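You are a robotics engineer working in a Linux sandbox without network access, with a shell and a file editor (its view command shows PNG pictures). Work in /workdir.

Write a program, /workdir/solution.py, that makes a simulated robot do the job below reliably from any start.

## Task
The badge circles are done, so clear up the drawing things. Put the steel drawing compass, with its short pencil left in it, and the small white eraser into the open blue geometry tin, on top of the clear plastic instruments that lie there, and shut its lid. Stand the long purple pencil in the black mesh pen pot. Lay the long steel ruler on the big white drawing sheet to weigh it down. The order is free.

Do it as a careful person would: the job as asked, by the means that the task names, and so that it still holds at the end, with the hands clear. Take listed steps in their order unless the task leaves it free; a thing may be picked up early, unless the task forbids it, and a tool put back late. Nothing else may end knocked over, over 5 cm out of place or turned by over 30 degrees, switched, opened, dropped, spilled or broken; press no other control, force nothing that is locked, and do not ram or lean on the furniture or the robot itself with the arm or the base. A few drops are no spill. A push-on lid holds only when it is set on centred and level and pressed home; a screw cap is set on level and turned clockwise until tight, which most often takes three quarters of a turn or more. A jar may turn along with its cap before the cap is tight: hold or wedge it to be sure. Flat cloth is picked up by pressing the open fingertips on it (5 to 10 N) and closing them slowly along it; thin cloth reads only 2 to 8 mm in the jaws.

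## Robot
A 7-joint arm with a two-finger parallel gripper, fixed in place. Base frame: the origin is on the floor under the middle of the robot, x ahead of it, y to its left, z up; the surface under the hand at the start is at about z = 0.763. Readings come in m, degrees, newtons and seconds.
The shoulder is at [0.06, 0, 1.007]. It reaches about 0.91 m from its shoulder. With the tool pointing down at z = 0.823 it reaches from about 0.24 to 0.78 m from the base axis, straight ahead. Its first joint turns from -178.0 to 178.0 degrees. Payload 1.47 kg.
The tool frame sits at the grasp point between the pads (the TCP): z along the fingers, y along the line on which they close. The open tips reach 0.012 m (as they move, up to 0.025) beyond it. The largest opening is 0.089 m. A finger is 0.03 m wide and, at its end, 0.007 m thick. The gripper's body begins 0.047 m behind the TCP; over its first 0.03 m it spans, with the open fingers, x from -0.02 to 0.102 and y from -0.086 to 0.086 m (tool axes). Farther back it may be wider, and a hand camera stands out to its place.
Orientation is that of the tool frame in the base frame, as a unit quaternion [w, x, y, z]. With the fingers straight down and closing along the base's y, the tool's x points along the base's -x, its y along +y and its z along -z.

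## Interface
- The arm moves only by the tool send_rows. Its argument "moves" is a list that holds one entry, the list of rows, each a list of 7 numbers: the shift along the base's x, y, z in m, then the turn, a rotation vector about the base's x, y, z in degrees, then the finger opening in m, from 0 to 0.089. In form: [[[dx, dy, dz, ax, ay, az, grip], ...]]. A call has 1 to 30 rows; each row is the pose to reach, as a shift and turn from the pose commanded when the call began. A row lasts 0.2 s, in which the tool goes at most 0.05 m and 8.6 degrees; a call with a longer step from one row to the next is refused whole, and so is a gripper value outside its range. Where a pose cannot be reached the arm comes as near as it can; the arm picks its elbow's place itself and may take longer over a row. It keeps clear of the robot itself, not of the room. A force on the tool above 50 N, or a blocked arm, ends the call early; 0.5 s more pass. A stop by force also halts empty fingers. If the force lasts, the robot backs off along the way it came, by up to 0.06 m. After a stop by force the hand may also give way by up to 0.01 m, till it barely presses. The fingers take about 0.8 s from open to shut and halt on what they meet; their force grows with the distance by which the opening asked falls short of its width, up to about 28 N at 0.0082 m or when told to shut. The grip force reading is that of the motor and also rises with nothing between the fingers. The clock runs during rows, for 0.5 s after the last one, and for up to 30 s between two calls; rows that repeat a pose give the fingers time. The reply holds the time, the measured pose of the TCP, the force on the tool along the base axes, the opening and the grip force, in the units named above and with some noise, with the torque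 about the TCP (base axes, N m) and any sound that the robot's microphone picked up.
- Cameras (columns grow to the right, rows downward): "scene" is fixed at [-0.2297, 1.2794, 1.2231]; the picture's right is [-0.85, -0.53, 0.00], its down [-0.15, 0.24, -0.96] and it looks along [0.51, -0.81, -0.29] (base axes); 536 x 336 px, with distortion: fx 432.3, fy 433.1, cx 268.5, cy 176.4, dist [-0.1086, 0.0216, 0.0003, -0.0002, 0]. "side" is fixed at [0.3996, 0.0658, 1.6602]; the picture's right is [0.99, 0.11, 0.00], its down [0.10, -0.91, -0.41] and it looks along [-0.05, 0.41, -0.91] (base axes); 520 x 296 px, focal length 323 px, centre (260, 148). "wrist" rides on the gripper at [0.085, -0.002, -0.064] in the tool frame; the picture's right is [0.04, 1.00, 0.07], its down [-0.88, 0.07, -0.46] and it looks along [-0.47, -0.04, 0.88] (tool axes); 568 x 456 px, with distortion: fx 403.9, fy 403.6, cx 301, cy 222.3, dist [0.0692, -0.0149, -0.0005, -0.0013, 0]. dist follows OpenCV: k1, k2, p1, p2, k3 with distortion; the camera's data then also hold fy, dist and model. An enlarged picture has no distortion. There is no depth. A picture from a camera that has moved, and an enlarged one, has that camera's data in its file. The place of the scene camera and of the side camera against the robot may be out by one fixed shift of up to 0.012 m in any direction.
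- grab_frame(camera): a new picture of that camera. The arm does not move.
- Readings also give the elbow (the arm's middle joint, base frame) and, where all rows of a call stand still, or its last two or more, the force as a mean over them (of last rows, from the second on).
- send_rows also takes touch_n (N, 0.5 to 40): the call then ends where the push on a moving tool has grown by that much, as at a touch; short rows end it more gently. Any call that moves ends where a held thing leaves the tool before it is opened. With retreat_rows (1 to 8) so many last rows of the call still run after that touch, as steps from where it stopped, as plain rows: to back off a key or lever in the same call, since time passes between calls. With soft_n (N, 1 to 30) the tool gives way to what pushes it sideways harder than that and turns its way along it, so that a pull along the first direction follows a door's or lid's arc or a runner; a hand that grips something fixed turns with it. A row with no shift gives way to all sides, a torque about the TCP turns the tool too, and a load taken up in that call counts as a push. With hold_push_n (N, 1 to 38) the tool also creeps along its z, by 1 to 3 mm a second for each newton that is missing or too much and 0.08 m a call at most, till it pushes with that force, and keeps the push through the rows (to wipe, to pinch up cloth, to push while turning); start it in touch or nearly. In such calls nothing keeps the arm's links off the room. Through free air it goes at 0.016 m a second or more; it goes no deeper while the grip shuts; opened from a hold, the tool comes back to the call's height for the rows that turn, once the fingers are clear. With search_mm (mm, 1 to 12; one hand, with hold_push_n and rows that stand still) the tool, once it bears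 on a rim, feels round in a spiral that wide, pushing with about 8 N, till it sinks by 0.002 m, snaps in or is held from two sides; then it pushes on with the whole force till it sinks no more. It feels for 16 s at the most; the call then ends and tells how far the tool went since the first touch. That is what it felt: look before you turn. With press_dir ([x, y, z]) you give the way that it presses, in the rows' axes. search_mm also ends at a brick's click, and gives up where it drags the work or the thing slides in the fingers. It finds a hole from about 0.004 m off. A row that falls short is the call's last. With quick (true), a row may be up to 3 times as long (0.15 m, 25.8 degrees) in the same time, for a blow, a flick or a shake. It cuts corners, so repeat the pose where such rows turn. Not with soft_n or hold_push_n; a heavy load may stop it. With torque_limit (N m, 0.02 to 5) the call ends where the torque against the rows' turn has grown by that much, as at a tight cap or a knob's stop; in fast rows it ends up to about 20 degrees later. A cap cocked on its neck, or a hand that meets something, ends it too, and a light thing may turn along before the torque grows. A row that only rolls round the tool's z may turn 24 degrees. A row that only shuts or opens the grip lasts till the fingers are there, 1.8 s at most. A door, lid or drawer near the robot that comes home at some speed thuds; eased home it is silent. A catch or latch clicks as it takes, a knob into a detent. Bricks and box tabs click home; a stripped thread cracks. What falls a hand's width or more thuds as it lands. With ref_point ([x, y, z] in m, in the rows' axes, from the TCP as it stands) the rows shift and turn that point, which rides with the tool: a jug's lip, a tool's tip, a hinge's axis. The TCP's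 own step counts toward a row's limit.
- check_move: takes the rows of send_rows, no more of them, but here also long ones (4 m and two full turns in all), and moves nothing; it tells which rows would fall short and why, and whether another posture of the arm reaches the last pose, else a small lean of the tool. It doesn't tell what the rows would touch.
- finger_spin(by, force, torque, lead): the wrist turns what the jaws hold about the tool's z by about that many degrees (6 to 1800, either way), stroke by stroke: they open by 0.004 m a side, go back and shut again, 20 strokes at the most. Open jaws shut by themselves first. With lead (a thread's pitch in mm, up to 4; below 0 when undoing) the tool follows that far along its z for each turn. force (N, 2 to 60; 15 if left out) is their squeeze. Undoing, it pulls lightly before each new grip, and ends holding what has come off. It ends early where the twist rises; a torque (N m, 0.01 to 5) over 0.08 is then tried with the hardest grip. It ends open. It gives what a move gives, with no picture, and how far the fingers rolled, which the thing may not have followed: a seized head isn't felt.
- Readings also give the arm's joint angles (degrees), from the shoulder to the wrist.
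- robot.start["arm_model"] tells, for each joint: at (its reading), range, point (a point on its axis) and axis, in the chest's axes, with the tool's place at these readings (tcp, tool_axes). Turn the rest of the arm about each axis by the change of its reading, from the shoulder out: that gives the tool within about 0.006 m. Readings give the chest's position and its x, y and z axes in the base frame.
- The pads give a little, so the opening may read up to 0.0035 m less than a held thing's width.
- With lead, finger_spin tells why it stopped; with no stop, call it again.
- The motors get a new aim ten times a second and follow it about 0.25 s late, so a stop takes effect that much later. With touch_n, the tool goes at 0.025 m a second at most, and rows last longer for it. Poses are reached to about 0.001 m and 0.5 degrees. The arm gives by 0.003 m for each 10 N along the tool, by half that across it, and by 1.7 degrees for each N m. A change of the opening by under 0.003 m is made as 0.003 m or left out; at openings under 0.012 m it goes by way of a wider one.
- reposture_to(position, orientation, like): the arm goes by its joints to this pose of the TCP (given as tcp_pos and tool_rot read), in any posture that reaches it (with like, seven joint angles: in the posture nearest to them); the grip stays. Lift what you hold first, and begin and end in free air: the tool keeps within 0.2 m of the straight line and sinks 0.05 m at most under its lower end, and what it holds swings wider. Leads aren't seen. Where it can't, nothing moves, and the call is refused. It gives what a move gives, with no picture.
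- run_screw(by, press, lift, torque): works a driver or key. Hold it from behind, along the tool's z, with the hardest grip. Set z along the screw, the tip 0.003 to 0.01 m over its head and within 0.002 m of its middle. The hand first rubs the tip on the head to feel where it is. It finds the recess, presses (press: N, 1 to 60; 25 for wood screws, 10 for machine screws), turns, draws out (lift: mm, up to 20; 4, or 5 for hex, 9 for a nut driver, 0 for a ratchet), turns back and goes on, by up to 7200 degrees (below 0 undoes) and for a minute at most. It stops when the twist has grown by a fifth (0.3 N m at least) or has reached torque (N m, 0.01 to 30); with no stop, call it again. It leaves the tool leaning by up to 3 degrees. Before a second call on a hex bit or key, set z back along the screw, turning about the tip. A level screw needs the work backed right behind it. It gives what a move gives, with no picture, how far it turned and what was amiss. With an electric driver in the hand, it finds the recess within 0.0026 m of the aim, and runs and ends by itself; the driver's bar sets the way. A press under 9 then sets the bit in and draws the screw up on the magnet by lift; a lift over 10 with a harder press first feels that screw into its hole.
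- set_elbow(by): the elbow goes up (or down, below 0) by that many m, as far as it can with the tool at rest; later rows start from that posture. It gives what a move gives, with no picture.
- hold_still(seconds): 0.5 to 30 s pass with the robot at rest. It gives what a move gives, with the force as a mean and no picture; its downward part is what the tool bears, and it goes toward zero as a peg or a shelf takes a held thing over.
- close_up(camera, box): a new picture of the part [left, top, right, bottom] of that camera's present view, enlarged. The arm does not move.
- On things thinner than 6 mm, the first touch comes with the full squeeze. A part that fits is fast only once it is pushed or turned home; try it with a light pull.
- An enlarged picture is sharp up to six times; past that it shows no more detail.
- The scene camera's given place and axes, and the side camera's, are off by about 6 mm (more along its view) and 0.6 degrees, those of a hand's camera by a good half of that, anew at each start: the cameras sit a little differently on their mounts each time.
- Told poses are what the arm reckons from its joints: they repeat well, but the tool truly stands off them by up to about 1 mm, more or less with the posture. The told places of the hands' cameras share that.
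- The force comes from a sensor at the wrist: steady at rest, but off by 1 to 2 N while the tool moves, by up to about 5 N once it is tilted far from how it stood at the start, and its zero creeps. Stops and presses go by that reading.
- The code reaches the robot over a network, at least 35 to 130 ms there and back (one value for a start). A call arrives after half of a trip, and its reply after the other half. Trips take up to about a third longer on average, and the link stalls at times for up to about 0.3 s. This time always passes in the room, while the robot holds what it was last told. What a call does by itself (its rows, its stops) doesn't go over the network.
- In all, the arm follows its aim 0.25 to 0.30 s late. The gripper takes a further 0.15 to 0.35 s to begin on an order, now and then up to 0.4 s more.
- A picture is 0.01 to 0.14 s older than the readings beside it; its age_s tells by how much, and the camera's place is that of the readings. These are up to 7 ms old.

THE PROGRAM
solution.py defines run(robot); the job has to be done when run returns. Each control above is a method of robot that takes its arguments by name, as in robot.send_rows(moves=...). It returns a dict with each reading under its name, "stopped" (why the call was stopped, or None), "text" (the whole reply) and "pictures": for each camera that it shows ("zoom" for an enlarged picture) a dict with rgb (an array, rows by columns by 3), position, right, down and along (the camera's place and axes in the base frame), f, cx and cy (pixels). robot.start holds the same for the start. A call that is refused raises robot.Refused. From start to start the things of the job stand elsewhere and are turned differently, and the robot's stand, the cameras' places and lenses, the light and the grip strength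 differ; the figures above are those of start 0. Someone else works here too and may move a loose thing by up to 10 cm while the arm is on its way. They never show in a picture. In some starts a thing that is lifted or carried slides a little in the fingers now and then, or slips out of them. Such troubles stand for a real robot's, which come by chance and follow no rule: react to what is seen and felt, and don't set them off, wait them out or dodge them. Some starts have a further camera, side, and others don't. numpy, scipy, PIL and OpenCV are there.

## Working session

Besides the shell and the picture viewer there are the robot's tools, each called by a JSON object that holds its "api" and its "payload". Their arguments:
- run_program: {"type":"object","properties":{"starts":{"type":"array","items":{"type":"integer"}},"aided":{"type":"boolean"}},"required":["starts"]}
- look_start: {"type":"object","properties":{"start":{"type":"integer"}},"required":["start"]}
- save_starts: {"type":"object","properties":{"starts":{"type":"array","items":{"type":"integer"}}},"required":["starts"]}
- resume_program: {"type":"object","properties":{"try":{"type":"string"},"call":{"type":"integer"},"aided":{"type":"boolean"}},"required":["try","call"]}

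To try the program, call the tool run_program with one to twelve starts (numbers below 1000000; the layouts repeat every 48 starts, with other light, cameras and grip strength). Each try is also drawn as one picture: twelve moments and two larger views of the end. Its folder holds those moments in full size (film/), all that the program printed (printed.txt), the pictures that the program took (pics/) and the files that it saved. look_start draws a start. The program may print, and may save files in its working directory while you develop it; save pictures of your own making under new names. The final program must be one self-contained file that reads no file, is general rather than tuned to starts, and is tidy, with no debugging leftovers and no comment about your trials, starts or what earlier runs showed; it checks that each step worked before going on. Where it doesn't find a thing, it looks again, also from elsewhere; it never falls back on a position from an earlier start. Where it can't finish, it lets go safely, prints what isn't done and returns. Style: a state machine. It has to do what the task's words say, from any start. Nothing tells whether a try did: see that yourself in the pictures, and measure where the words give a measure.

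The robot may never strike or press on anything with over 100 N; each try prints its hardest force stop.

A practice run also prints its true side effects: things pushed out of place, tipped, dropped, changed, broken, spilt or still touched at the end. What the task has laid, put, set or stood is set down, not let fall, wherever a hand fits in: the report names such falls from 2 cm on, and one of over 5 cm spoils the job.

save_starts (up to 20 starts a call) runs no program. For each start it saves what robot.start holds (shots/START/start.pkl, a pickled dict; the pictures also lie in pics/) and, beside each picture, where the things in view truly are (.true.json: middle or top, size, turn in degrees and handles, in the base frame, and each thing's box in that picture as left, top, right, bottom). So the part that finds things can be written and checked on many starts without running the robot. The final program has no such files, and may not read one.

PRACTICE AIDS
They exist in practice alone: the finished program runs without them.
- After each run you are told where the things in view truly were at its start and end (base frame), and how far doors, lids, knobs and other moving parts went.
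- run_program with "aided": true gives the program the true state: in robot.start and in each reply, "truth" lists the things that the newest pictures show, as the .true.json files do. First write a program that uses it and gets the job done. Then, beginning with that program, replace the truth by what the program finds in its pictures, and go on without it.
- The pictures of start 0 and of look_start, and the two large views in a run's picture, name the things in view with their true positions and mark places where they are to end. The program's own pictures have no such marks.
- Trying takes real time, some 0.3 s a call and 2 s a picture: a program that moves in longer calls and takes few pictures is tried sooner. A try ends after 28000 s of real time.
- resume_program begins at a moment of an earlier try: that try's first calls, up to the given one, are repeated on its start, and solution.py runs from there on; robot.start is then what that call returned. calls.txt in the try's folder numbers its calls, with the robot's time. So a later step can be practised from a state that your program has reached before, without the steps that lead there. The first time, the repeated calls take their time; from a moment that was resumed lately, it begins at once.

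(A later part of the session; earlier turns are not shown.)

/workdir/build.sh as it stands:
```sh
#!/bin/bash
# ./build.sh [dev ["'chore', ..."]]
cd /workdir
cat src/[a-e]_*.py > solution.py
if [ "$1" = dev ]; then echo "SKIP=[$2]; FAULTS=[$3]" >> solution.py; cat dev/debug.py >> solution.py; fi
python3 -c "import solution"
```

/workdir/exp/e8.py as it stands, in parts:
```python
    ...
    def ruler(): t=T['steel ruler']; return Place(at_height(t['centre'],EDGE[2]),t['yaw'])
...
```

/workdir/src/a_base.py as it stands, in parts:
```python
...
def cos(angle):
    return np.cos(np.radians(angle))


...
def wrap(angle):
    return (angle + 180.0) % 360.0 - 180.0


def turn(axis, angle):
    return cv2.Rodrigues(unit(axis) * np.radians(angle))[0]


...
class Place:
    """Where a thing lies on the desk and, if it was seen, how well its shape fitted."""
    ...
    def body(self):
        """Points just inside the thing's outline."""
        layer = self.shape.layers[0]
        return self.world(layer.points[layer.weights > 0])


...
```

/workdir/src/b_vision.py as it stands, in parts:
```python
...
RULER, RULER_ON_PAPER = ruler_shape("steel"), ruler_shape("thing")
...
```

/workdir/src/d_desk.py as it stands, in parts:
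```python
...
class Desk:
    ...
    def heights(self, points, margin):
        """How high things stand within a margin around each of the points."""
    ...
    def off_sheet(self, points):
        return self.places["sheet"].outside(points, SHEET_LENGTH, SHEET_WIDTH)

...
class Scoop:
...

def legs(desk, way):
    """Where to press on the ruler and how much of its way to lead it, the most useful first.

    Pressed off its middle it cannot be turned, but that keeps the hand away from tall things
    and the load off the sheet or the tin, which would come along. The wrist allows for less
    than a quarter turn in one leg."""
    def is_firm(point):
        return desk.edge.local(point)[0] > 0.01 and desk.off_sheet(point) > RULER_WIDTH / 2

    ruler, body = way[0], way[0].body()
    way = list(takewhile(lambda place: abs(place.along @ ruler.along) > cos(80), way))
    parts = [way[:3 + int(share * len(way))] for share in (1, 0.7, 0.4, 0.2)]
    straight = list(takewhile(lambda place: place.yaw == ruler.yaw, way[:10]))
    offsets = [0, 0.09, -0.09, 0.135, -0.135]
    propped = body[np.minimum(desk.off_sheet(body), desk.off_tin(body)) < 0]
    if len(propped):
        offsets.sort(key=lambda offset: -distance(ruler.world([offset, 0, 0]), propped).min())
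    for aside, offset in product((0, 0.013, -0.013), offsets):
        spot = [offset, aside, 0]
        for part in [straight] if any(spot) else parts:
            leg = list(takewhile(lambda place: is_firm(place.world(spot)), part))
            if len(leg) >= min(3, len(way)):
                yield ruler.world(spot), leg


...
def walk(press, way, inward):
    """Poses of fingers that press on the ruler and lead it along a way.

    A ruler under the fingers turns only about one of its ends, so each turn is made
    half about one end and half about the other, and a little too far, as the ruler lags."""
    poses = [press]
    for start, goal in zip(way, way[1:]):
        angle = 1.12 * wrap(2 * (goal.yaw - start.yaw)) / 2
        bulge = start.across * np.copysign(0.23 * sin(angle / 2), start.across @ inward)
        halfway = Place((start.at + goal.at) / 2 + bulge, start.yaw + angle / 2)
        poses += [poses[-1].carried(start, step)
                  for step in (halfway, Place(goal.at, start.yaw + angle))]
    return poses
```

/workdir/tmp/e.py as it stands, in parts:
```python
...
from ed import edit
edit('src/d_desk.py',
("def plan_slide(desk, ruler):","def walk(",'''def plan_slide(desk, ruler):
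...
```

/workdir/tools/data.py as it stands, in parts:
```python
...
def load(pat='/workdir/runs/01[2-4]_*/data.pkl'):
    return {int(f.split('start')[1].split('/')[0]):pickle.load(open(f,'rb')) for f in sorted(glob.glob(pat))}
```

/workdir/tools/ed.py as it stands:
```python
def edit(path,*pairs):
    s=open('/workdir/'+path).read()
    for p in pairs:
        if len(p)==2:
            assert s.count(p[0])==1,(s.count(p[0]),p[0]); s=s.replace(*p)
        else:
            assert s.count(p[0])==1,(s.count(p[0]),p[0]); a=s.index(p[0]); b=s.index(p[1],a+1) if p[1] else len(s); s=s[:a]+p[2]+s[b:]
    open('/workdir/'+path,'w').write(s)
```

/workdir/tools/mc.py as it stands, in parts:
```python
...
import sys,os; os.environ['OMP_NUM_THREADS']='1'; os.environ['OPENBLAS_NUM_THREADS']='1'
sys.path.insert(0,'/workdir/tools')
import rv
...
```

View /workdir/tmp/m.png

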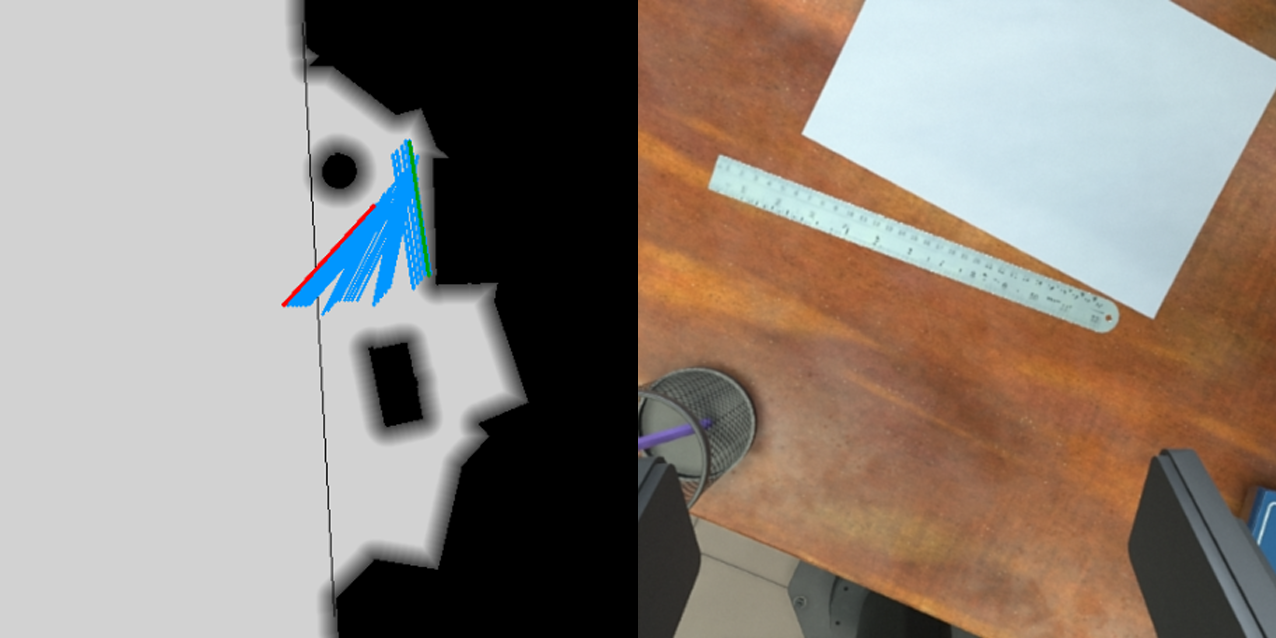

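```bash
cd /workdir; cat > tools/lag.py <<'EOF'
import glob,pickle,numpy as np,sys
out=[]
for d in sorted(glob.glob('/workdir/runs/0*')):
    if int(d.split('/')[-1][:3])<int(sys.argv[1]): continue
    try: V=pickle.load(open(d+'/data.pkl','rb'))['views']
    except Exception as e: continue
    for i,(a,b) in enumerate(zip(V,V[1:])):
        if a['tag']=='slide_ruler' and a['sub']=='confirm ruler' and b['tag']=='look_at_sheet':
            p0,y0=a['known']['ruler']; p1,y1=b['known']['ruler']
            if np.allclose(p0,p1): continue
            c=next((v for v in V[i+1:] if v['tag']=='size_up_ruler'),None)
            if not c or 'steel ruler' not in c['truth']: continue
            t=c['truth']['steel ruler']; w=lambda x:(x+90)%180-90
            out.append((abs(w(t['yaw']-y1)),d.split('/')[-1],a['n'],round(np.linalg.norm((p1-p0)[:2])*1000),round(w(y1-y0)),round(w(t['yaw']-y0)),round(np.linalg.norm((np.array(t['centre'])-p1)[:2])*1000)))
out.sort(reverse=True); print(len(out),np.percentile([o[0] for o in out],[50,75,90,95]))
for o in out[:22]: print(*o[1:])
print('big turns'); 
for o in out:
    if abs(o[4])>30: print(o[3:6],end=' ')
EOF
python3 tools/lag.py 36
```

```text
164 [ 2.9913907   5.40045287 15.02838925 27.86751028]
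041_start198 184 30 -59 29 105
042_start210 377 131 21 -19 4
036_start179 179 100 -60 -24 2
042_start210 468 1 -24 10 86
047_start262 169 11 -62 -29 5
036_start168 165 40 -52 -21 3
040_start159 507 199 -10 20 6
048_start270 122 240 -50 -20 17
040_start159 347 200 -8 21 8
042_start210 423 4 -51 -26 2
047_start267 189 324 -47 -26 6
036_start175 343 146 -10 8 7
040_start162 182 14 -52 -34 3
036_start173 215 63 -49 -32 5
043_start219 184 325 -47 -30 5
036_start172 323 219 24 8 1
048_start270 78 78 0 15 39
036_start175 185 15 -57 -42 1
047_start266 189 43 -65 -52 3
036_start168 269 139 -8 4 2
043_start223 188 59 -42 -30 6
047_start265 176 50 -56 -45 2
big turns
(30, -59, 29) (100, -60, -24) (11, -62, -29) (40, -52, -21) (240, -50, -20) (4, -51, -26) (324, -47, -26) (14, -52, -34) (63, -49, -32) (325, -47, -30) (15, -57, -42) (43, -65, -52) (59, -42, -30) (50, -56, -45) (389, 77, 88) (108, 35, 24) (109, 49, 39) (295, 53, 43) (123, 56, 47) (105, 32, 23) (187, 48, 39) (10, -56, -47) (151, 47, 39) (12, -62, -55) (42, -65, -58) (153, 49, 42) (121, 56, 50) (16, 58, 52) (21, 60, 55) (51, -57, -51) (41, -52, -47) (104, -46, -41) (38, 52, 48) (107, -60, -55) (39, 52, 48) (12, -62, -58) (80, -48, -44) (28, -36, -31) (71, -56, -52) (109, 64, 60) (4, -31, -27) (110, 49, 45) (164, -58, -54) (122, -50, -46) (213, 39, 35) (174, -62, -58) (14, 58, 54) (31, -59, -55) (7, -31, -27) (15, -33, -29) (52, -56, -52) (30, -49, -45) (66, -61, -58) (107, 35, 31) (36, -57, -53) (70, -56, -53) (109, 64, 61) (65, -34, -31) (13, -56, -53) (52, 66, 63) (307, 48, 44) (46, 48, 44) (185, 48, 45) (39, -52, -49) (12, -62, -59) (12, -62, -59) (173, -62, -59) (189, 32, 29) (38, 52, 50) (68, -34, -31) (82, -59, -56) (5, -32, -30) (20, -62, -60) (51, 67, 64) (16, 48, 45) (46, 48, 45) (106, 32, 30) (19, -61, -59) (98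, 62, 60) (90, -51, -49) (22, -56, -54) (44, -58, -56) (31, -49, -47) (51, -56, -55) (105, 32, 31) (128, -56, -55) (18, -50, -49) (213, 39, 38) (103, 48, 47) (31, -59, -58) (14, -33, -33) (43, -58, -57) (14, -33, -33) (21, -62, -62) (98, -52, -52) (91, -51, -51) 
```

```bash
cd /workdir; cat > /tmp/e1.py <<'EOF'
import sys; sys.path.insert(0,'/workdir/tools')
from ed import edit
edit('src/d_desk.py',
("def legs(desk, way):", "    def is_firm(point):", '''def least_turn(start, goal):
    """The angle that takes the ruler from one place to another, either end first."""
    return wrap(2 * (goal.yaw - start.yaw)) / 2


def blind_stretch(desk, way):
    """As much of a way as needs no new look, given that the ruler may make only half of its turn."""
    def is_safe(place):
        angle = least_turn(way[0], place)
        lagging = Place(place.at, way[0].yaw + angle / 2, RULER).body()
        is_free = not desk.heights(lagging, 0).any() and desk.off_sheet(lagging).min() > 0
        return abs(angle) < (80 if is_free else 25)

    return list(takewhile(is_safe, way))


def legs(desk, way):
    """Where to press on the ruler and how much of its way to lead it, the most useful first.

    Pressed off its middle it cannot be turned, but that keeps the hand away from tall things
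    and the load off the sheet or the tin, which would come along."""
'''),
("    ruler, body = way[0], way[0].body()\n    way = list(takewhile(lambda place: abs(place.along @ ruler.along) > cos(80), way))\n",
 "    ruler, body, way = way[0], way[0].body(), blind_stretch(desk, way)\n"),
("1.12 * wrap(2 * (goal.yaw - start.yaw)) / 2", "1.12 * least_turn(start, goal)"))
EOF
python3 /tmp/e1.py && ./build.sh dev; time timeout 560 python3 tools/mc.py 1 0 | cut -c1-300
```

```text
[(1, 138)] bumps 0
20 2000 1 [(66, -167, 101), (33, -271, 135)] [0.091 0.142]
25 2500 1 [(48, 108, 86), (30, 62, 45)] [0.129 0.257]
28 2800 1 [(50, 128, 91), (35, 122, 44)] [0.213 0.304]
29 2900 1 [(35, 162, 93), (35, 146, 47)] [0.2   0.408]
30 3000 1 [(70, -112, 103), (30, -210, 134)] [0.066 0.342]
31 3100 1 [(46, 31, 86), (30, 31, 44)] [0.062 0.281]
32 3200 1 [(135, -90, 15), (33, -91, 31)] [0.18  0.229]
33 3300 1 [(46, 48, 86), (31, 89, 45)] [0.221 0.267]
34 3400 1 [(39, 10, 92), (31, 29, 48)] [0.062 0.231]
35 3500 1 [(40, -40, 90), (31, -33, 32)] [0.223 0.098]
48 4800 1 [(52, -55, 87), (30, -61, 30)] [0.043 0.224]
49 4900 1 [(41, 36, 88), (32, -62, 30)] [0.138 0.111]
real	2m20.079s
user	4m35.936s
sys	0m0.441s
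```

```bash
cd /workdir; cp solution.py tmp/sol_mc.py; (SLIP=0.75 timeout 1500 python3 tools/mc.py 1 0 > tmp/mc_slip.txt 2>&1 &) ; sleep 3; tail -2 solution.py | cut -c1-100; grep -n "^SKIP" solution.py
```

```text
    finally:
        _pk.dump(dict(views=_D,optics=vars(job.desk.optics)),open('data.pkl','wb')); _log('END',job.
1550:SKIP=[]; FAULTS=[]
```

{"api": "run_program", "payload": {"starts": [271,272,273,274,275,288,289,290,291,292,293,294], "aided": true}}

```text
start 271: the program ran to its end; ended at 427 s after 246 calls; force stops 0; side effects: none; picture: runs/049_start271/film.png
truly, at the start (base frame, m): drawing compass middle [0.524, 0.53, 0.76], turned -37.0 degrees; geometry tin inside top [0.483, 0.206, 0.756], turned 107.0 degrees; eraser middle [0.693, 0.386, 0.761], turned -94.0 degrees; geometry tin lid middle [0.428, 0.189, 0.823], turned to 104.1 degrees (shut 0.0, open 115.0); long pencil middle [0.385, 0.459, 0.758], turned 105.0 degrees; pen pot top [0.082, 0.52, 0.759], turned 127.0 degrees; steel ruler middle [0.259, 0.343, 0.755], turned -45.0 degrees; drawing sheet middle [0.353, 0.716, 0.755], its own corners [[0.173, 0.74, 0.755], [0.39, 0.538, 0.755], [0.533, 0.691, 0.755], [0.315, 0.893, 0.755]], 100% lying open; pen pot middle [0.082, 0.52, 0.804], turned 127.0 degrees; left table drawer middle [0.239, 0.574, 0.66], slid to 0.0 (shut 0.0, open 0.3)
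truly, at the end (base frame, m): drawing compass middle [0.496, 0.193, 0.763], turned 35.0 degrees; geometry tin inside top [0.484, 0.206, 0.756], turned 107.0 degrees; eraser middle [0.467, 0.266, 0.764], turned 17.0 degrees; geometry tin lid middle [0.486, 0.207, 0.777], turned to -0.0 degrees (shut 0.0, open 115.0); long pencil middle [0.07, 0.523, 0.826], turned -21.0 degrees; pen pot top [0.082, 0.52, 0.759], turned 127.0 degrees; steel ruler middle [0.365, 0.719, 0.755], turned -70.0 degrees; drawing sheet middle [0.353, 0.716, 0.755], its own corners [[0.173, 0.742, 0.755], [0.388, 0.538, 0.759], [0.533, 0.69, 0.755], [0.317, 0.894, 0.755]], 100% lying open; pen pot middle [0.082, 0.52, 0.804], turned 127.0 degrees
truly, parts that move: geometry tin lid turns from 0 (shut) to 115 (open) degrees: 104.1 at the start, -0 to 110.5 on the way, -0 at the end; left table drawer slides from 0 (shut) to 300 (open) mm: 0 at the start, 0 to 0 on the way, 0 at the end; compass head turns from 0 (shut) to 48 (open) degrees: 11.8 at the start, 11.8 to 11.8 on the way, 11.8 at the end; compass needle leg turns from 6 (shut) to 90 (open) degrees: 23.6 at the start, 23.6 to 23.6 on the way, 23.6 at the end; compass clamp nut turns from 0 (shut) to 180 (open) degrees: 0 at the start, 0 to 0 on the way, 0 at the end; glue stick knob turns from 0 (shut) to 180 (open) degrees: -0 at the start, -0 to -0 on the way, -0 at the end
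[37 make_room] compass: the tin is no longer where it was

start 272: the program ran to its end; ended at 399 s after 215 calls; force stops 0; side effects: none; picture: runs/049_start272/film.png
truly, at the start (base frame, m): drawing compass middle [0.579, 0.464, 0.757], turned -55.0 degrees; geometry tin inside top [0.544, 0.26, 0.754], turned 127.0 degrees; eraser middle [0.727, 0.248, 0.758], turned -81.0 degrees; geometry tin lid middle [0.492, 0.221, 0.818], turned to 112.9 degrees (shut 0.0, open 115.0); long pencil middle [0.303, 0.444, 0.755], turned 63.0 degrees; pen pot top [0.208, 0.571, 0.756], turned 56.0 degrees; steel ruler middle [0.414, 0.324, 0.752], turned 63.0 degrees; drawing sheet middle [0.419, 0.658, 0.752], its own corners [[0.24, 0.685, 0.752], [0.454, 0.479, 0.752], [0.599, 0.631, 0.752], [0.385, 0.836, 0.752]], 100% lying open; geometry tin middle [0.544, 0.26, 0.763], turned 127.0 degrees; set square middle [0.512, 0.303, 0.754], turned 127.0 degrees; protractor middle [0.568, 0.229, 0.754], turned 129.0 degrees; compass head middle [0.539, 0.465, 0.757], turned to 11.8 degrees (shut 0.0, open 48.0); short pencil middle [0.597, 0.461, 0.757], turned 20.0 degrees; compass clamp nut middle [0.615, 0.458, 0.758], turned to 0.0 degrees (shut 0.0, open 180.0); compass needle leg middle [0.573, 0.485, 0.755], turned to 23.6 degrees (shut 6.0, open 90.0)
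truly, at the end (base frame, m): drawing compass middle [0.533, 0.272, 0.76], turned -125.0 degrees; geometry tin inside top [0.545, 0.261, 0.754], turned 127.0 degrees; eraser middle [0.585, 0.212, 0.761], turned -142.0 degrees; geometry tin lid middle [0.547, 0.263, 0.774], turned to -0.0 degrees (shut 0.0, open 115.0); long pencil middle [0.198, 0.577, 0.823], turned -33.0 degrees; pen pot top [0.208, 0.571, 0.756], turned 56.0 degrees; steel ruler middle [0.435, 0.664, 0.753], turned 109.0 degrees; drawing sheet middle [0.417, 0.66, 0.752], its own corners [[0.237, 0.686, 0.752], [0.453, 0.481, 0.752], [0.597, 0.634, 0.752], [0.382, 0.838, 0.752]], 100% lying open; pen pot middle [0.208, 0.571, 0.801], turned 56.0 degrees
truly, parts that move: geometry tin lid turns from 0 (shut) to 115 (open) degrees: 112.9 at the start, -0 to 113 on the way, -0 at the end; compass head turns from 0 (shut) to 48 (open) degrees: 11.8 at the start, 11.8 to 11.8 on the way, 11.8 at the end; compass clamp nut turns from 0 (shut) to 180 (open) degrees: 0 at the start, 0 to 0 on the way, 0 at the end; compass needle leg turns from 6 (shut) to 90 (open) degrees: 23.6 at the start, 23.6 to 23.6 on the way, 23.6 at the end; right table drawer slides from 0 (shut) to 300 (open) mm: 0 at the start, 0 to 0 on the way, 0 at the end; left table drawer slides from 0 (shut) to 300 (open) mm: 0 at the start, 0 to 0 on the way, 0 at the end

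start 273: the program ran to its end; ended at 490 s after 286 calls; force stops 0; side effects: none; picture: runs/049_start273/film.png
truly, at the start (base frame, m): drawing compass middle [0.495, 0.477, 0.767], turned -47.0 degrees; geometry tin inside top [0.479, 0.155, 0.764], turned 170.0 degrees; eraser middle [0.7, 0.332, 0.768], turned 11.0 degrees; geometry tin lid middle [0.469, 0.101, 0.831], turned to 100.0 degrees (shut 0.0, open 115.0); long pencil middle [0.331, 0.369, 0.766], turned -73.0 degrees; pen pot top [0.146, 0.579, 0.766], turned 52.0 degrees; steel ruler middle [0.198, 0.303, 0.762], turned -45.0 degrees; drawing sheet middle [0.315, 0.655, 0.762], its own corners [[0.135, 0.677, 0.762], [0.354, 0.477, 0.762], [0.496, 0.633, 0.762], [0.276, 0.832, 0.762]], 100% lying open; set square middle [0.427, 0.165, 0.765], turned 170.0 degrees; geometry tin middle [0.479, 0.155, 0.773], turned 170.0 degrees; protractor middle [0.518, 0.148, 0.765], turned 172.0 degrees; compass head middle [0.455, 0.473, 0.768], turned to 11.8 degrees (shut 0.0, open 48.0); short pencil middle [0.513, 0.476, 0.768], turned 29.0 degrees; compass clamp nut middle [0.531, 0.477, 0.768], turned to 0.0 degrees (shut 0.0, open 180.0); compass needle leg middle [0.486, 0.497, 0.766], turned to 23.6 degrees (shut 6.0, open 90.0)
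truly, at the end (base frame, m): drawing compass middle [0.464, 0.157, 0.771], turned -83.0 degrees; geometry tin inside top [0.48, 0.155, 0.764], turned 170.0 degrees; eraser middle [0.543, 0.146, 0.771], turned 80.0 degrees; geometry tin lid middle [0.481, 0.158, 0.785], turned to -0.0 degrees (shut 0.0, open 115.0); long pencil middle [0.134, 0.589, 0.836], turned 153.0 degrees; pen pot top [0.146, 0.58, 0.766], turned 53.0 degrees; steel ruler middle [0.32, 0.673, 0.763], turned -17.0 degrees; drawing sheet middle [0.314, 0.65, 0.762], its own corners [[0.133, 0.672, 0.762], [0.353, 0.472, 0.762], [0.494, 0.627, 0.762], [0.275, 0.827, 0.762]], 100% lying open; pen pot middle [0.146, 0.58, 0.811], turned 53.0 degrees
truly, parts that move: geometry tin lid turns from 0 (shut) to 115 (open) degrees: 100 at the start, -0 to 109.1 on the way, -0 at the end; compass head turns from 0 (shut) to 48 (open) degrees: 11.8 at the start, 11.8 to 11.8 on the way, 11.8 at the end; compass clamp nut turns from 0 (shut) to 180 (open) degrees: 0 at the start, 0 to 0 on the way, 0 at the end; compass needle leg turns from 6 (shut) to 90 (open) degrees: 23.6 at the start, 23.6 to 23.6 on the way, 23.6 at the end; right table drawer slides from 0 (shut) to 300 (open) mm: 0 at the start, 0 to 0 on the way, 0 at the end; glue stick knob turns from 0 (shut) to 180 (open) degrees: -0 at the start, -0 to -0 on the way, -0 at the end; left table drawer slides from 0 (shut) to 300 (open) mm: 0 at the start, 0 to 0 on the way, 0 at the end

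start 274: the program ran to its end; ended at 423 s after 242 calls; force stops 0; side effects: none; picture: runs/049_start274/film.png
truly, at the start (base frame, m): drawing compass middle [0.611, 0.429, 0.767], turned -52.0 degrees; geometry tin inside top [0.507, 0.151, 0.764], turned 131.0 degrees; eraser middle [0.778, 0.255, 0.768], turned 144.0 degrees; geometry tin lid middle [0.465, 0.115, 0.831], turned to 100.0 degrees (shut 0.0, open 115.0); long pencil middle [0.448, 0.326, 0.765], turned -165.0 degrees; pen pot top [0.19, 0.459, 0.766], turned 92.0 degrees; steel ruler middle [0.314, 0.274, 0.762], turned -48.0 degrees; drawing sheet middle [0.482, 0.618, 0.762], its own corners [[0.307, 0.67, 0.762], [0.491, 0.436, 0.762], [0.656, 0.566, 0.762], [0.473, 0.8, 0.762]], 100% lying open; geometry tin middle [0.507, 0.151, 0.773], turned 131.0 degrees; protractor middle [0.532, 0.121, 0.765], turned 133.0 degrees; set square middle [0.472, 0.191, 0.765], turned 131.0 degrees
truly, at the end (base frame, m): drawing compass middle [0.495, 0.163, 0.771], turned -123.0 degrees; geometry tin inside top [0.509, 0.152, 0.764], turned 130.0 degrees; eraser middle [0.55, 0.104, 0.771], turned 40.0 degrees; geometry tin lid middle [0.511, 0.154, 0.785], turned to -0.0 degrees (shut 0.0, open 115.0); long pencil middle [0.177, 0.466, 0.836], turned 144.0 degrees; pen pot top [0.19, 0.459, 0.766], turned 92.0 degrees; steel ruler middle [0.496, 0.619, 0.763], turned -79.0 degrees; drawing sheet middle [0.481, 0.619, 0.762], its own corners [[0.307, 0.671, 0.762], [0.491, 0.437, 0.762], [0.656, 0.568, 0.762], [0.471, 0.801, 0.762]], 100% lying open; pen pot middle [0.19, 0.459, 0.811], turned 92.0 degrees
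truly, parts that move: geometry tin lid turns from 0 (shut) to 115 (open) degrees: 100 at the start, -0 to 110.5 on the way, -0 at the end; compass clamp nut turns from 0 (shut) to 180 (open) degrees: 0 at the start, 0 to 0 on the way, 0 at the end; compass head turns from 0 (shut) to 48 (open) degrees: 11.8 at the start, 11.8 to 11.8 on the way, 11.8 at the end; compass needle leg turns from 6 (shut) to 90 (open) degrees: 23.6 at the start, 23.6 to 23.6 on the way, 23.6 at the end; right table drawer slides from 0 (shut) to 300 (open) mm: 0 at the start, 0 to 0 on the way, 0 at the end; left table drawer slides from 0 (shut) to 300 (open) mm: 0 at the start, 0 to 0 on the way, 0 at the end

start 275: the program ran to its end; ended at 440 s after 289 calls; force stops 0; side effects: none; picture: runs/049_start275/film.png
truly, at the start (base frame, m): drawing compass middle [0.524, 0.461, 0.767], turned -48.0 degrees; geometry tin inside top [0.518, 0.247, 0.764], turned 158.0 degrees; eraser middle [0.623, 0.366, 0.768], turned 37.0 degrees; geometry tin lid middle [0.497, 0.195, 0.831], turned to 102.3 degrees (shut 0.0, open 115.0); long pencil middle [0.336, 0.36, 0.766], turned 59.0 degrees; pen pot top [0.272, 0.497, 0.766], turned -85.0 degrees; steel ruler middle [0.266, 0.268, 0.762], turned -39.0 degrees; drawing sheet middle [0.352, 0.645, 0.762], its own corners [[0.17, 0.66, 0.762], [0.398, 0.469, 0.762], [0.533, 0.63, 0.762], [0.306, 0.821, 0.762]], 100% lying open; geometry tin middle [0.518, 0.247, 0.773], turned 158.0 degrees; protractor middle [0.554, 0.233, 0.765], turned 160.0 degrees; set square middle [0.469, 0.267, 0.765], turned 158.0 degrees
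truly, at the end (base frame, m): drawing compass middle [0.503, 0.253, 0.771], turned -94.0 degrees; geometry tin inside top [0.519, 0.248, 0.764], turned 158.0 degrees; eraser middle [0.579, 0.226, 0.771], turned 69.0 degrees; geometry tin lid middle [0.52, 0.251, 0.785], turned to -0.0 degrees (shut 0.0, open 115.0); long pencil middle [0.265, 0.508, 0.833], turned -43.0 degrees; pen pot top [0.272, 0.497, 0.766], turned -85.0 degrees; steel ruler middle [0.353, 0.658, 0.763], turned -1.0 degrees; drawing sheet middle [0.351, 0.646, 0.762], its own corners [[0.169, 0.66, 0.762], [0.398, 0.47, 0.762], [0.532, 0.632, 0.762], [0.303, 0.821, 0.762]], 100% lying open; pen pot middle [0.272, 0.497, 0.811], turned -85.0 degrees
truly, parts that move: geometry tin lid turns from 0 (shut) to 115 (open) degrees: 102.3 at the start, -0 to 110 on the way, -0 at the end; compass head turns from 0 (shut) to 48 (open) degrees: 11.8 at the start, 11.8 to 11.8 on the way, 11.8 at the end; compass clamp nut turns from 0 (shut) to 180 (open) degrees: 0 at the start, 0 to 0 on the way, 0 at the end; compass needle leg turns from 6 (shut) to 90 (open) degrees: 23.6 at the start, 23.6 to 23.6 on the way, 23.6 at the end

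start 288: the program ran to its end; ended at 432 s after 239 calls; force stops 0; side effects: none; picture: runs/049_start288/film.png
truly, at the start (base frame, m): drawing compass middle [0.536, 0.48, 0.76], turned -65.0 degrees; geometry tin inside top [0.493, 0.249, 0.757], turned 129.0 degrees; eraser middle [0.607, 0.299, 0.761], turned 153.0 degrees; geometry tin lid middle [0.451, 0.215, 0.824], turned to 100.0 degrees (shut 0.0, open 115.0); long pencil middle [0.309, 0.416, 0.759], turned 167.0 degrees; pen pot top [0.127, 0.443, 0.759], turned -159.0 degrees; steel ruler middle [0.33, 0.252, 0.755], turned 132.0 degrees; drawing sheet middle [0.394, 0.663, 0.755], its own corners [[0.216, 0.699, 0.755], [0.42, 0.483, 0.755], [0.573, 0.627, 0.755], [0.369, 0.843, 0.755]], 100% lying open; pen pot middle [0.127, 0.443, 0.804], turned -159.0 degrees
truly, at the end (base frame, m): drawing compass middle [0.483, 0.263, 0.764], turned -123.0 degrees; geometry tin inside top [0.495, 0.25, 0.757], turned 129.0 degrees; eraser middle [0.537, 0.203, 0.764], turned -141.0 degrees; geometry tin lid middle [0.497, 0.252, 0.778], turned to -0.0 degrees (shut 0.0, open 115.0); long pencil middle [0.106, 0.456, 0.836], turned 151.0 degrees; pen pot top [0.127, 0.443, 0.759], turned -159.0 degrees; steel ruler middle [0.399, 0.675, 0.756], turned 159.0 degrees; drawing sheet middle [0.394, 0.663, 0.755], its own corners [[0.216, 0.699, 0.755], [0.419, 0.483, 0.755], [0.572, 0.627, 0.755], [0.369, 0.843, 0.755]], 100% lying open; pen pot middle [0.127, 0.443, 0.804], turned -159.0 degrees
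truly, parts that move: geometry tin lid turns from 0 (shut) to 115 (open) degrees: 100 at the start, -0 to 109.5 on the way, -0 at the end; compass head turns from 0 (shut) to 48 (open) degrees: 11.8 at the start, 11.8 to 11.8 on the way, 11.8 at the end; compass needle leg turns from 6 (shut) to 90 (open) degrees: 23.6 at the start, 23.6 to 23.6 on the way, 23.6 at the end; compass clamp nut turns from 0 (shut) to 180 (open) degrees: 0 at the start, 0 to 0 on the way, 0 at the end

start 289: the program ran to its end; ended at 439 s after 237 calls; force stops 0; side effects: none; picture: runs/049_start289/film.png
truly, at the start (base frame, m): drawing compass middle [0.522, 0.473, 0.771], turned -47.0 degrees; geometry tin inside top [0.507, 0.229, 0.767], turned 58.0 degrees; eraser middle [0.707, 0.289, 0.771], turned 88.0 degrees; geometry tin lid middle [0.46, 0.258, 0.834], turned to 100.0 degrees (shut 0.0, open 115.0); long pencil middle [0.398, 0.364, 0.769], turned 29.0 degrees; pen pot top [0.249, 0.42, 0.769], turned -51.0 degrees; steel ruler middle [0.236, 0.297, 0.766], turned -46.0 degrees; drawing sheet middle [0.372, 0.648, 0.765], its own corners [[0.193, 0.68, 0.765], [0.401, 0.469, 0.765], [0.551, 0.616, 0.765], [0.342, 0.828, 0.765]], 100% lying open; pen pot middle [0.249, 0.42, 0.814], turned -51.0 degrees
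truly, at the end (base frame, m): drawing compass middle [0.508, 0.214, 0.774], turned -14.0 degrees; geometry tin inside top [0.51, 0.232, 0.767], turned 58.0 degrees; eraser middle [0.545, 0.286, 0.774], turned -32.0 degrees; geometry tin lid middle [0.512, 0.231, 0.788], turned to -0.0 degrees (shut 0.0, open 115.0); long pencil middle [0.242, 0.431, 0.836], turned -48.0 degrees; pen pot top [0.249, 0.42, 0.769], turned -51.0 degrees; steel ruler middle [0.378, 0.659, 0.766], turned -20.0 degrees; drawing sheet middle [0.371, 0.647, 0.765], its own corners [[0.192, 0.677, 0.765], [0.403, 0.468, 0.765], [0.551, 0.617, 0.765], [0.34, 0.826, 0.765]], 100% lying open; pen pot middle [0.249, 0.42, 0.814], turned -51.0 degrees
truly, parts that move: geometry tin lid turns from 0 (shut) to 115 (open) degrees: 100 at the start, -0 to 110.3 on the way, -0 at the end; right table drawer slides from 0 (shut) to 300 (open) mm: 0 at the start, 0 to 0 on the way, 0 at the end; compass head turns from 0 (shut) to 48 (open) degrees: 11.8 at the start, 11.8 to 11.8 on the way, 11.8 at the end; compass clamp nut turns from 0 (shut) to 180 (open) degrees: 0 at the start, 0 to 0 on the way, 0 at the end; compass needle leg turns from 6 (shut) to 90 (open) degrees: 23.6 at the start, 23.6 to 23.6 on the way, 23.6 at the end; stapler arm turns from 0 (shut) to 6 (open) degrees: -0 at the start, -0 to -0 on the way, -0 at the end; left table drawer slides from 0 (shut) to 300 (open) mm: 0 at the start, 0 to 0 on the way, 0 at the end

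start 290: the program ran to its end; ended at 424 s after 250 calls; force stops 0; side effects: none; picture: runs/049_start290/film.png
truly, at the start (base frame, m): drawing compass middle [0.46, 0.502, 0.772], turned -43.0 degrees; geometry tin inside top [0.388, 0.319, 0.768], turned 143.0 degrees; eraser middle [0.671, 0.376, 0.772], turned 77.0 degrees; geometry tin lid middle [0.36, 0.281, 0.836], turned to 90.9 degrees (shut 0.0, open 115.0); long pencil middle [0.256, 0.402, 0.77], turned 54.0 degrees; pen pot top [0.021, 0.466, 0.77], turned -153.0 degrees; steel ruler middle [0.204, 0.302, 0.767], turned -33.0 degrees; drawing sheet middle [0.278, 0.677, 0.766], its own corners [[0.097, 0.694, 0.766], [0.322, 0.5, 0.766], [0.459, 0.659, 0.766], [0.234, 0.853, 0.766]], 100% lying open; pen pot middle [0.021, 0.466, 0.815], turned -153.0 degrees
truly, at the end (base frame, m): drawing compass middle [0.373, 0.328, 0.775], turned -108.0 degrees; geometry tin inside top [0.389, 0.32, 0.768], turned 143.0 degrees; eraser middle [0.441, 0.284, 0.776], turned 54.0 degrees; geometry tin lid middle [0.39, 0.322, 0.789], turned to -0.0 degrees (shut 0.0, open 115.0); long pencil middle [0.009, 0.468, 0.838], turned -14.0 degrees; pen pot top [0.021, 0.466, 0.77], turned -153.0 degrees; steel ruler middle [0.281, 0.69, 0.767], turned -14.0 degrees; drawing sheet middle [0.278, 0.676, 0.767], its own corners [[0.097, 0.694, 0.771], [0.322, 0.499, 0.766], [0.459, 0.658, 0.766], [0.234, 0.853, 0.766]], 100% lying open; pen pot middle [0.021, 0.466, 0.815], turned -153.0 degrees; compass head middle [0.35, 0.361, 0.775], turned to 11.8 degrees (shut 0.0, open 48.0); set square middle [0.346, 0.351, 0.769], turned 143.0 degrees; compass needle leg middle [0.387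, 0.345, 0.773], turned to 23.6 degrees (shut 6.0, open 90.0)
truly, parts that move: geometry tin lid turns from 0 (shut) to 115 (open) degrees: 90.9 at the start, -0 to 109.8 on the way, -0 at the end; compass head turns from 0 (shut) to 48 (open) degrees: 11.8 at the start, 11.8 to 11.8 on the way, 11.8 at the end; compass needle leg turns from 6 (shut) to 90 (open) degrees: 23.6 at the start, 23.6 to 23.6 on the way, 23.6 at the end; compass clamp nut turns from 0 (shut) to 180 (open) degrees: 0 at the start, 0 to 0 on the way, 0 at the end; glue stick knob turns from 0 (shut) to 180 (open) degrees: -0 at the start, -0 to -0 on the way, -0 at the end; silver safety pin point turns from 0 (shut) to 28 (open) degrees: 0 at the start, 0 to 0 on the way, 0 at the end

start 291: the program ran to its end; ended at 3714 s after 2387 calls; force stops 0; side effects: ruler on the floor; ruler was dropped, not set down; steel ruler was let fall 57 cm into its place; picture: runs/049_start291/film.png
truly, at the start (base frame, m): drawing compass middle [0.496, 0.553, 0.774], turned -41.0 degrees; geometry tin inside top [0.506, 0.307, 0.77], turned 112.0 degrees; eraser middle [0.664, 0.36, 0.774], turned 79.0 degrees; geometry tin lid middle [0.459, 0.288, 0.838], turned to 95.2 degrees (shut 0.0, open 115.0); long pencil middle [0.308, 0.438, 0.772], turned -69.0 degrees; pen pot top [0.045, 0.668, 0.772], turned -71.0 degrees; steel ruler middle [0.224, 0.402, 0.769], turned -36.0 degrees; drawing sheet middle [0.329, 0.737, 0.769], its own corners [[0.148, 0.755, 0.769], [0.373, 0.561, 0.769], [0.51, 0.72, 0.769], [0.285, 0.914, 0.769]], 100% lying open; pen pot middle [0.045, 0.668, 0.817], turned -71.0 degrees; left table drawer middle [0.22, 0.591, 0.674],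 slid to 0.0 (shut 0.0, open 0.3)
truly, at the end (base frame, m): drawing compass middle [0.52, 0.294, 0.777], turned 40.0 degrees; geometry tin inside top [0.507, 0.306, 0.77], turned 112.0 degrees; eraser middle [0.484, 0.366, 0.777], turned 22.0 degrees; geometry tin lid middle [0.51, 0.307, 0.791], turned to -0.0 degrees (shut 0.0, open 115.0); long pencil middle [0.022, 0.675, 0.849], turned 160.0 degrees; pen pot top [0.045, 0.668, 0.772], turned -71.0 degrees; steel ruler middle [-0.027, 0.181, 0.009], turned 30.0 degrees; drawing sheet middle [0.329, 0.737, 0.769], its own corners [[0.148, 0.755, 0.769], [0.373, 0.561, 0.769], [0.51, 0.72, 0.769], [0.285, 0.914, 0.769]], 100% lying open; compass needle leg middle [0.5, 0.286, 0.775], turned to 23.6 degrees (shut 6.0, open 90.0); geometry tin middle [0.507, 0.306, 0.779], turned 112.0 degrees; short pencil middle [0.523, 0.312, 0.777], turned 115.0 degrees; compass head middle [0.523, 0.254, 0.777], turned to 11.8 degrees (shut 0.0, open 48.0); protractor middle [0.522, 0.27, 0.771], turned 114.0 degrees; set square middle [0.487, 0.355, 0.771], turned 112.0 degrees; large paper disc middle [0.756, 0.306, 0.769], its own corners [[0.716, 0.302, 0.769], [0.76, 0.267, 0.769], [0.795, 0.31, 0.769], [0.752, 0.347, 0.769]], 100% lying open
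truly, parts that move: geometry tin lid turns from 0 (shut) to 115 (open) degrees: 95.2 at the start, -0 to 110.5 on the way, -0 at the end; left table drawer slides from 0 (shut) to 300 (open) mm: 0 at the start, 0 to 0 on the way, 0 at the end; right table drawer slides from 0 (shut) to 300 (open) mm: 0 at the start, 0 to 0 on the way, 0 at the end; compass head turns from 0 (shut) to 48 (open) degrees: 11.8 at the start, 11.8 to 11.8 on the way, 11.8 at the end; compass needle leg turns from 6 (shut) to 90 (open) degrees: 23.6 at the start, 23.6 to 23.6 on the way, 23.6 at the end; compass clamp nut turns from 0 (shut) to 180 (open) degrees: 0 at the start, 0 to 0 on the way, 0 at the end
[278 size_up_ruler] ruler: the ruler is not to be seen
[376 size_up_ruler] ruler: the ruler is not to be seen
[474 size_up_ruler] ruler: the ruler is not to be seen
[566 size_up_ruler] ruler: the ruler is not to be seen
[664 size_up_ruler] ruler: the ruler is not to be seen
[762 size_up_ruler] ruler: the ruler is not to be seen
[854 size_up_ruler] ruler: the ruler is not to be seen
[952 size_up_ruler] ruler: the ruler is not to be seen
[1044 size_up_ruler] ruler: the ruler is not to be seen
[1142 size_up_ruler] ruler: the ruler is not to be seen
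[1240 size_up_ruler] ruler: the ruler is not to be seen
[1332 size_up_ruler] ruler: the ruler is not to be seen
[1424 size_up_ruler] ruler: the ruler is not to be seen
[1522 size_up_ruler] ruler: the ruler is not to be seen
[1614 size_up_ruler] ruler: the ruler is not to be seen
[1711 size_up_ruler] ruler: the ruler is not to be seen
[1803 size_up_ruler] ruler: the ruler is not to be seen
[1901 size_up_ruler] ruler: the ruler is not to be seen
[1999 size_up_ruler] ruler: the ruler is not to be seen
[2091 size_up_ruler] ruler: the ruler is not to be seen
[2189 size_up_ruler] ruler: the ruler is not to be seen
[2287 size_up_ruler] ruler: the ruler is not to be seen
[2385 size_up_ruler] ruler: the ruler is not to be seen
[2387 withdraw] Not done: the ruler is not on the drawing sheet.

start 292: the program ran to its end; ended at 415 s after 242 calls; force stops 0; side effects: none; picture: runs/049_start292/film.png
truly, at the start (base frame, m): drawing compass middle [0.535, 0.464, 0.764], turned -50.0 degrees; geometry tin inside top [0.484, 0.233, 0.76], turned 149.0 degrees; eraser middle [0.629, 0.321, 0.764], turned -179.0 degrees; geometry tin lid middle [0.456, 0.189, 0.828], turned to 97.0 degrees (shut 0.0, open 115.0); long pencil middle [0.364, 0.344, 0.762], turned 83.0 degrees; pen pot top [0.098, 0.48, 0.762], turned 163.0 degrees; steel ruler middle [0.277, 0.313, 0.759], turned 127.0 degrees; drawing sheet middle [0.364, 0.647, 0.759], its own corners [[0.185, 0.679, 0.759], [0.394, 0.467, 0.759], [0.544, 0.615, 0.759], [0.335, 0.826, 0.759]], 100% lying open; pen pot middle [0.098, 0.48, 0.807], turned 163.0 degrees; left table drawer middle [0.244, 0.51, 0.664], slid to 0.0 (shut 0.0, open 0.3)
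truly, at the end (base frame, m): drawing compass middle [0.47, 0.244, 0.767], turned -104.0 degrees; geometry tin inside top [0.486, 0.235, 0.76], turned 148.0 degrees; eraser middle [0.54, 0.202, 0.768], turned -122.0 degrees; geometry tin lid middle [0.487, 0.237, 0.781], turned to -0.0 degrees (shut 0.0, open 115.0); long pencil middle [0.086, 0.484, 0.83], turned -23.0 degrees; pen pot top [0.098, 0.48, 0.762], turned 163.0 degrees; steel ruler middle [0.381, 0.649, 0.76], turned 108.0 degrees; drawing sheet middle [0.365, 0.647, 0.759], its own corners [[0.186, 0.679, 0.759], [0.394, 0.467, 0.759], [0.544, 0.615, 0.759], [0.336, 0.826, 0.759]], 100% lying open; pen pot middle [0.098, 0.48, 0.807], turned 163.0 degrees
truly, parts that move: geometry tin lid turns from 0 (shut) to 115 (open) degrees: 97 at the start, -0 to 109.8 on the way, -0 at the end; left table drawer slides from 0 (shut) to 300 (open) mm: 0 at the start, 0 to 0 on the way, 0 at the end; compass head turns from 0 (shut) to 48 (open) degrees: 11.8 at the start, 11.8 to 11.8 on the way, 11.8 at the end; compass needle leg turns from 6 (shut) to 90 (open) degrees: 23.6 at the start, 23.6 to 23.6 on the way, 23.6 at the end; compass clamp nut turns from 0 (shut) to 180 (open) degrees: 0 at the start, 0 to 0 on the way, 0 at the end

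start 293: the program ran to its end; ended at 423 s after 221 calls; force stops 0; side effects: none; picture: runs/049_start293/film.png
truly, at the start (base frame, m): drawing compass middle [0.627, 0.431, 0.772], turned -68.0 degrees; geometry tin inside top [0.594, 0.186, 0.769], turned 107.0 degrees; eraser middle [0.722, 0.226, 0.773], turned 102.0 degrees; geometry tin lid middle [0.541, 0.17, 0.836], turned to 100.0 degrees (shut 0.0, open 115.0); long pencil middle [0.361, 0.387, 0.77], turned 107.0 degrees; pen pot top [0.283, 0.528, 0.771], turned -92.0 degrees; steel ruler middle [0.31, 0.285, 0.767], turned -48.0 degrees; drawing sheet middle [0.477, 0.627, 0.767], its own corners [[0.303, 0.678, 0.767], [0.488, 0.446, 0.767], [0.652, 0.576, 0.767], [0.467, 0.809, 0.767]], 100% lying open; protractor middle [0.605, 0.149, 0.769], turned 109.0 degrees; geometry tin middle [0.594, 0.186, 0.778], turned 107.0 degrees
truly, at the end (base frame, m): drawing compass middle [0.608, 0.173, 0.775], turned 35.0 degrees; geometry tin inside top [0.595, 0.187, 0.769], turned 107.0 degrees; eraser middle [0.578, 0.248, 0.776], turned 17.0 degrees; geometry tin lid middle [0.598, 0.188, 0.789], turned to -0.0 degrees (shut 0.0, open 115.0); long pencil middle [0.275, 0.536, 0.838], turned -44.0 degrees; pen pot top [0.283, 0.528, 0.771], turned -92.0 degrees; steel ruler middle [0.492, 0.628, 0.767], turned -78.0 degrees; drawing sheet middle [0.478, 0.627, 0.767], its own corners [[0.303, 0.678, 0.767], [0.488, 0.446, 0.767], [0.652, 0.576, 0.767], [0.467, 0.809, 0.767]], 100% lying open; pen pot middle [0.283, 0.528, 0.816], turned -92.0 degrees
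truly, parts that move: geometry tin lid turns from 0 (shut) to 115 (open) degrees: 100 at the start, -0 to 110.5 on the way, -0 at the end; left table drawer slides from 0 (shut) to 300 (open) mm: 0 at the start, 0 to 0 on the way, 0 at the end; compass head turns from 0 (shut) to 48 (open) degrees: 11.8 at the start, 11.8 to 11.8 on the way, 11.8 at the end; compass clamp nut turns from 0 (shut) to 180 (open) degrees: 0 at the start, 0 to 0 on the way, 0 at the end; compass needle leg turns from 6 (shut) to 90 (open) degrees: 23.6 at the start, 23.6 to 23.6 on the way, 23.6 at the end; right table drawer slides from 0 (shut) to 300 (open) mm: 0 at the start, 0 to 0 on the way, 0 at the end

start 294: the program ran to its end; ended at 460 s after 267 calls; force stops 0; side effects: none; picture: runs/049_start294/film.png
truly, at the start (base frame, m): drawing compass middle [0.492, 0.483, 0.768], turned -25.0 degrees; geometry tin inside top [0.457, 0.272, 0.765], turned 144.0 degrees; eraser middle [0.588, 0.393, 0.769], turned -117.0 degrees; geometry tin lid middle [0.418, 0.219, 0.828], turned to 114.3 degrees (shut 0.0, open 115.0); long pencil middle [0.25, 0.395, 0.767], turned 120.0 degrees; pen pot top [0.06, 0.511, 0.767], turned -38.0 degrees; steel ruler middle [0.203, 0.346, 0.763], turned -42.0 degrees; drawing sheet middle [0.332, 0.667, 0.763], its own corners [[0.151, 0.689, 0.763], [0.371, 0.49, 0.763], [0.512, 0.645, 0.763], [0.293, 0.845, 0.763]], 100% lying open; geometry tin middle [0.457, 0.272, 0.774], turned 144.0 degrees; set square middle [0.415, 0.304, 0.766], turned 144.0 degrees; protractor middle [0.489, 0.249, 0.766], turned 146.0 degrees; compass head middle [0.457, 0.464, 0.768], turned to 11.8 degrees (shut 0.0, open 48.0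); short pencil middle [0.509, 0.489, 0.769], turned 50.0 degrees; compass needle leg middle [0.476, 0.498, 0.767], turned to 23.6 degrees (shut 6.0, open 90.0); compass clamp nut middle [0.526, 0.496, 0.769], turned to 0.0 degrees (shut 0.0, open 180.0)
truly, at the end (base frame, m): drawing compass middle [0.443, 0.281, 0.772], turned -108.0 degrees; geometry tin inside top [0.458, 0.273, 0.765], turned 144.0 degrees; eraser middle [0.51, 0.237, 0.772], turned -126.0 degrees; geometry tin lid middle [0.46, 0.275, 0.786], turned to -0.0 degrees (shut 0.0, open 115.0); long pencil middle [0.049, 0.515, 0.834], turned -17.0 degrees; pen pot top [0.06, 0.511, 0.767], turned -38.0 degrees; steel ruler middle [0.349, 0.673, 0.764], turned -67.0 degrees; drawing sheet middle [0.33, 0.666, 0.763], its own corners [[0.149, 0.69, 0.763], [0.367, 0.488, 0.763], [0.51, 0.642, 0.763], [0.292, 0.844, 0.763]], 100% lying open; pen pot middle [0.06, 0.511, 0.812], turned -38.0 degrees
truly, parts that move: geometry tin lid turns from 0 (shut) to 115 (open) degrees: 114.3 at the start, -0 to 114.3 on the way, -0 at the end; compass head turns from 0 (shut) to 48 (open) degrees: 11.8 at the start, 11.8 to 11.8 on the way, 11.8 at the end; compass needle leg turns from 6 (shut) to 90 (open) degrees: 23.6 at the start, 23.6 to 23.6 on the way, 23.6 at the end; compass clamp nut turns from 0 (shut) to 180 (open) degrees: 0 at the start, 0 to 0 on the way, 0 at the end
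```

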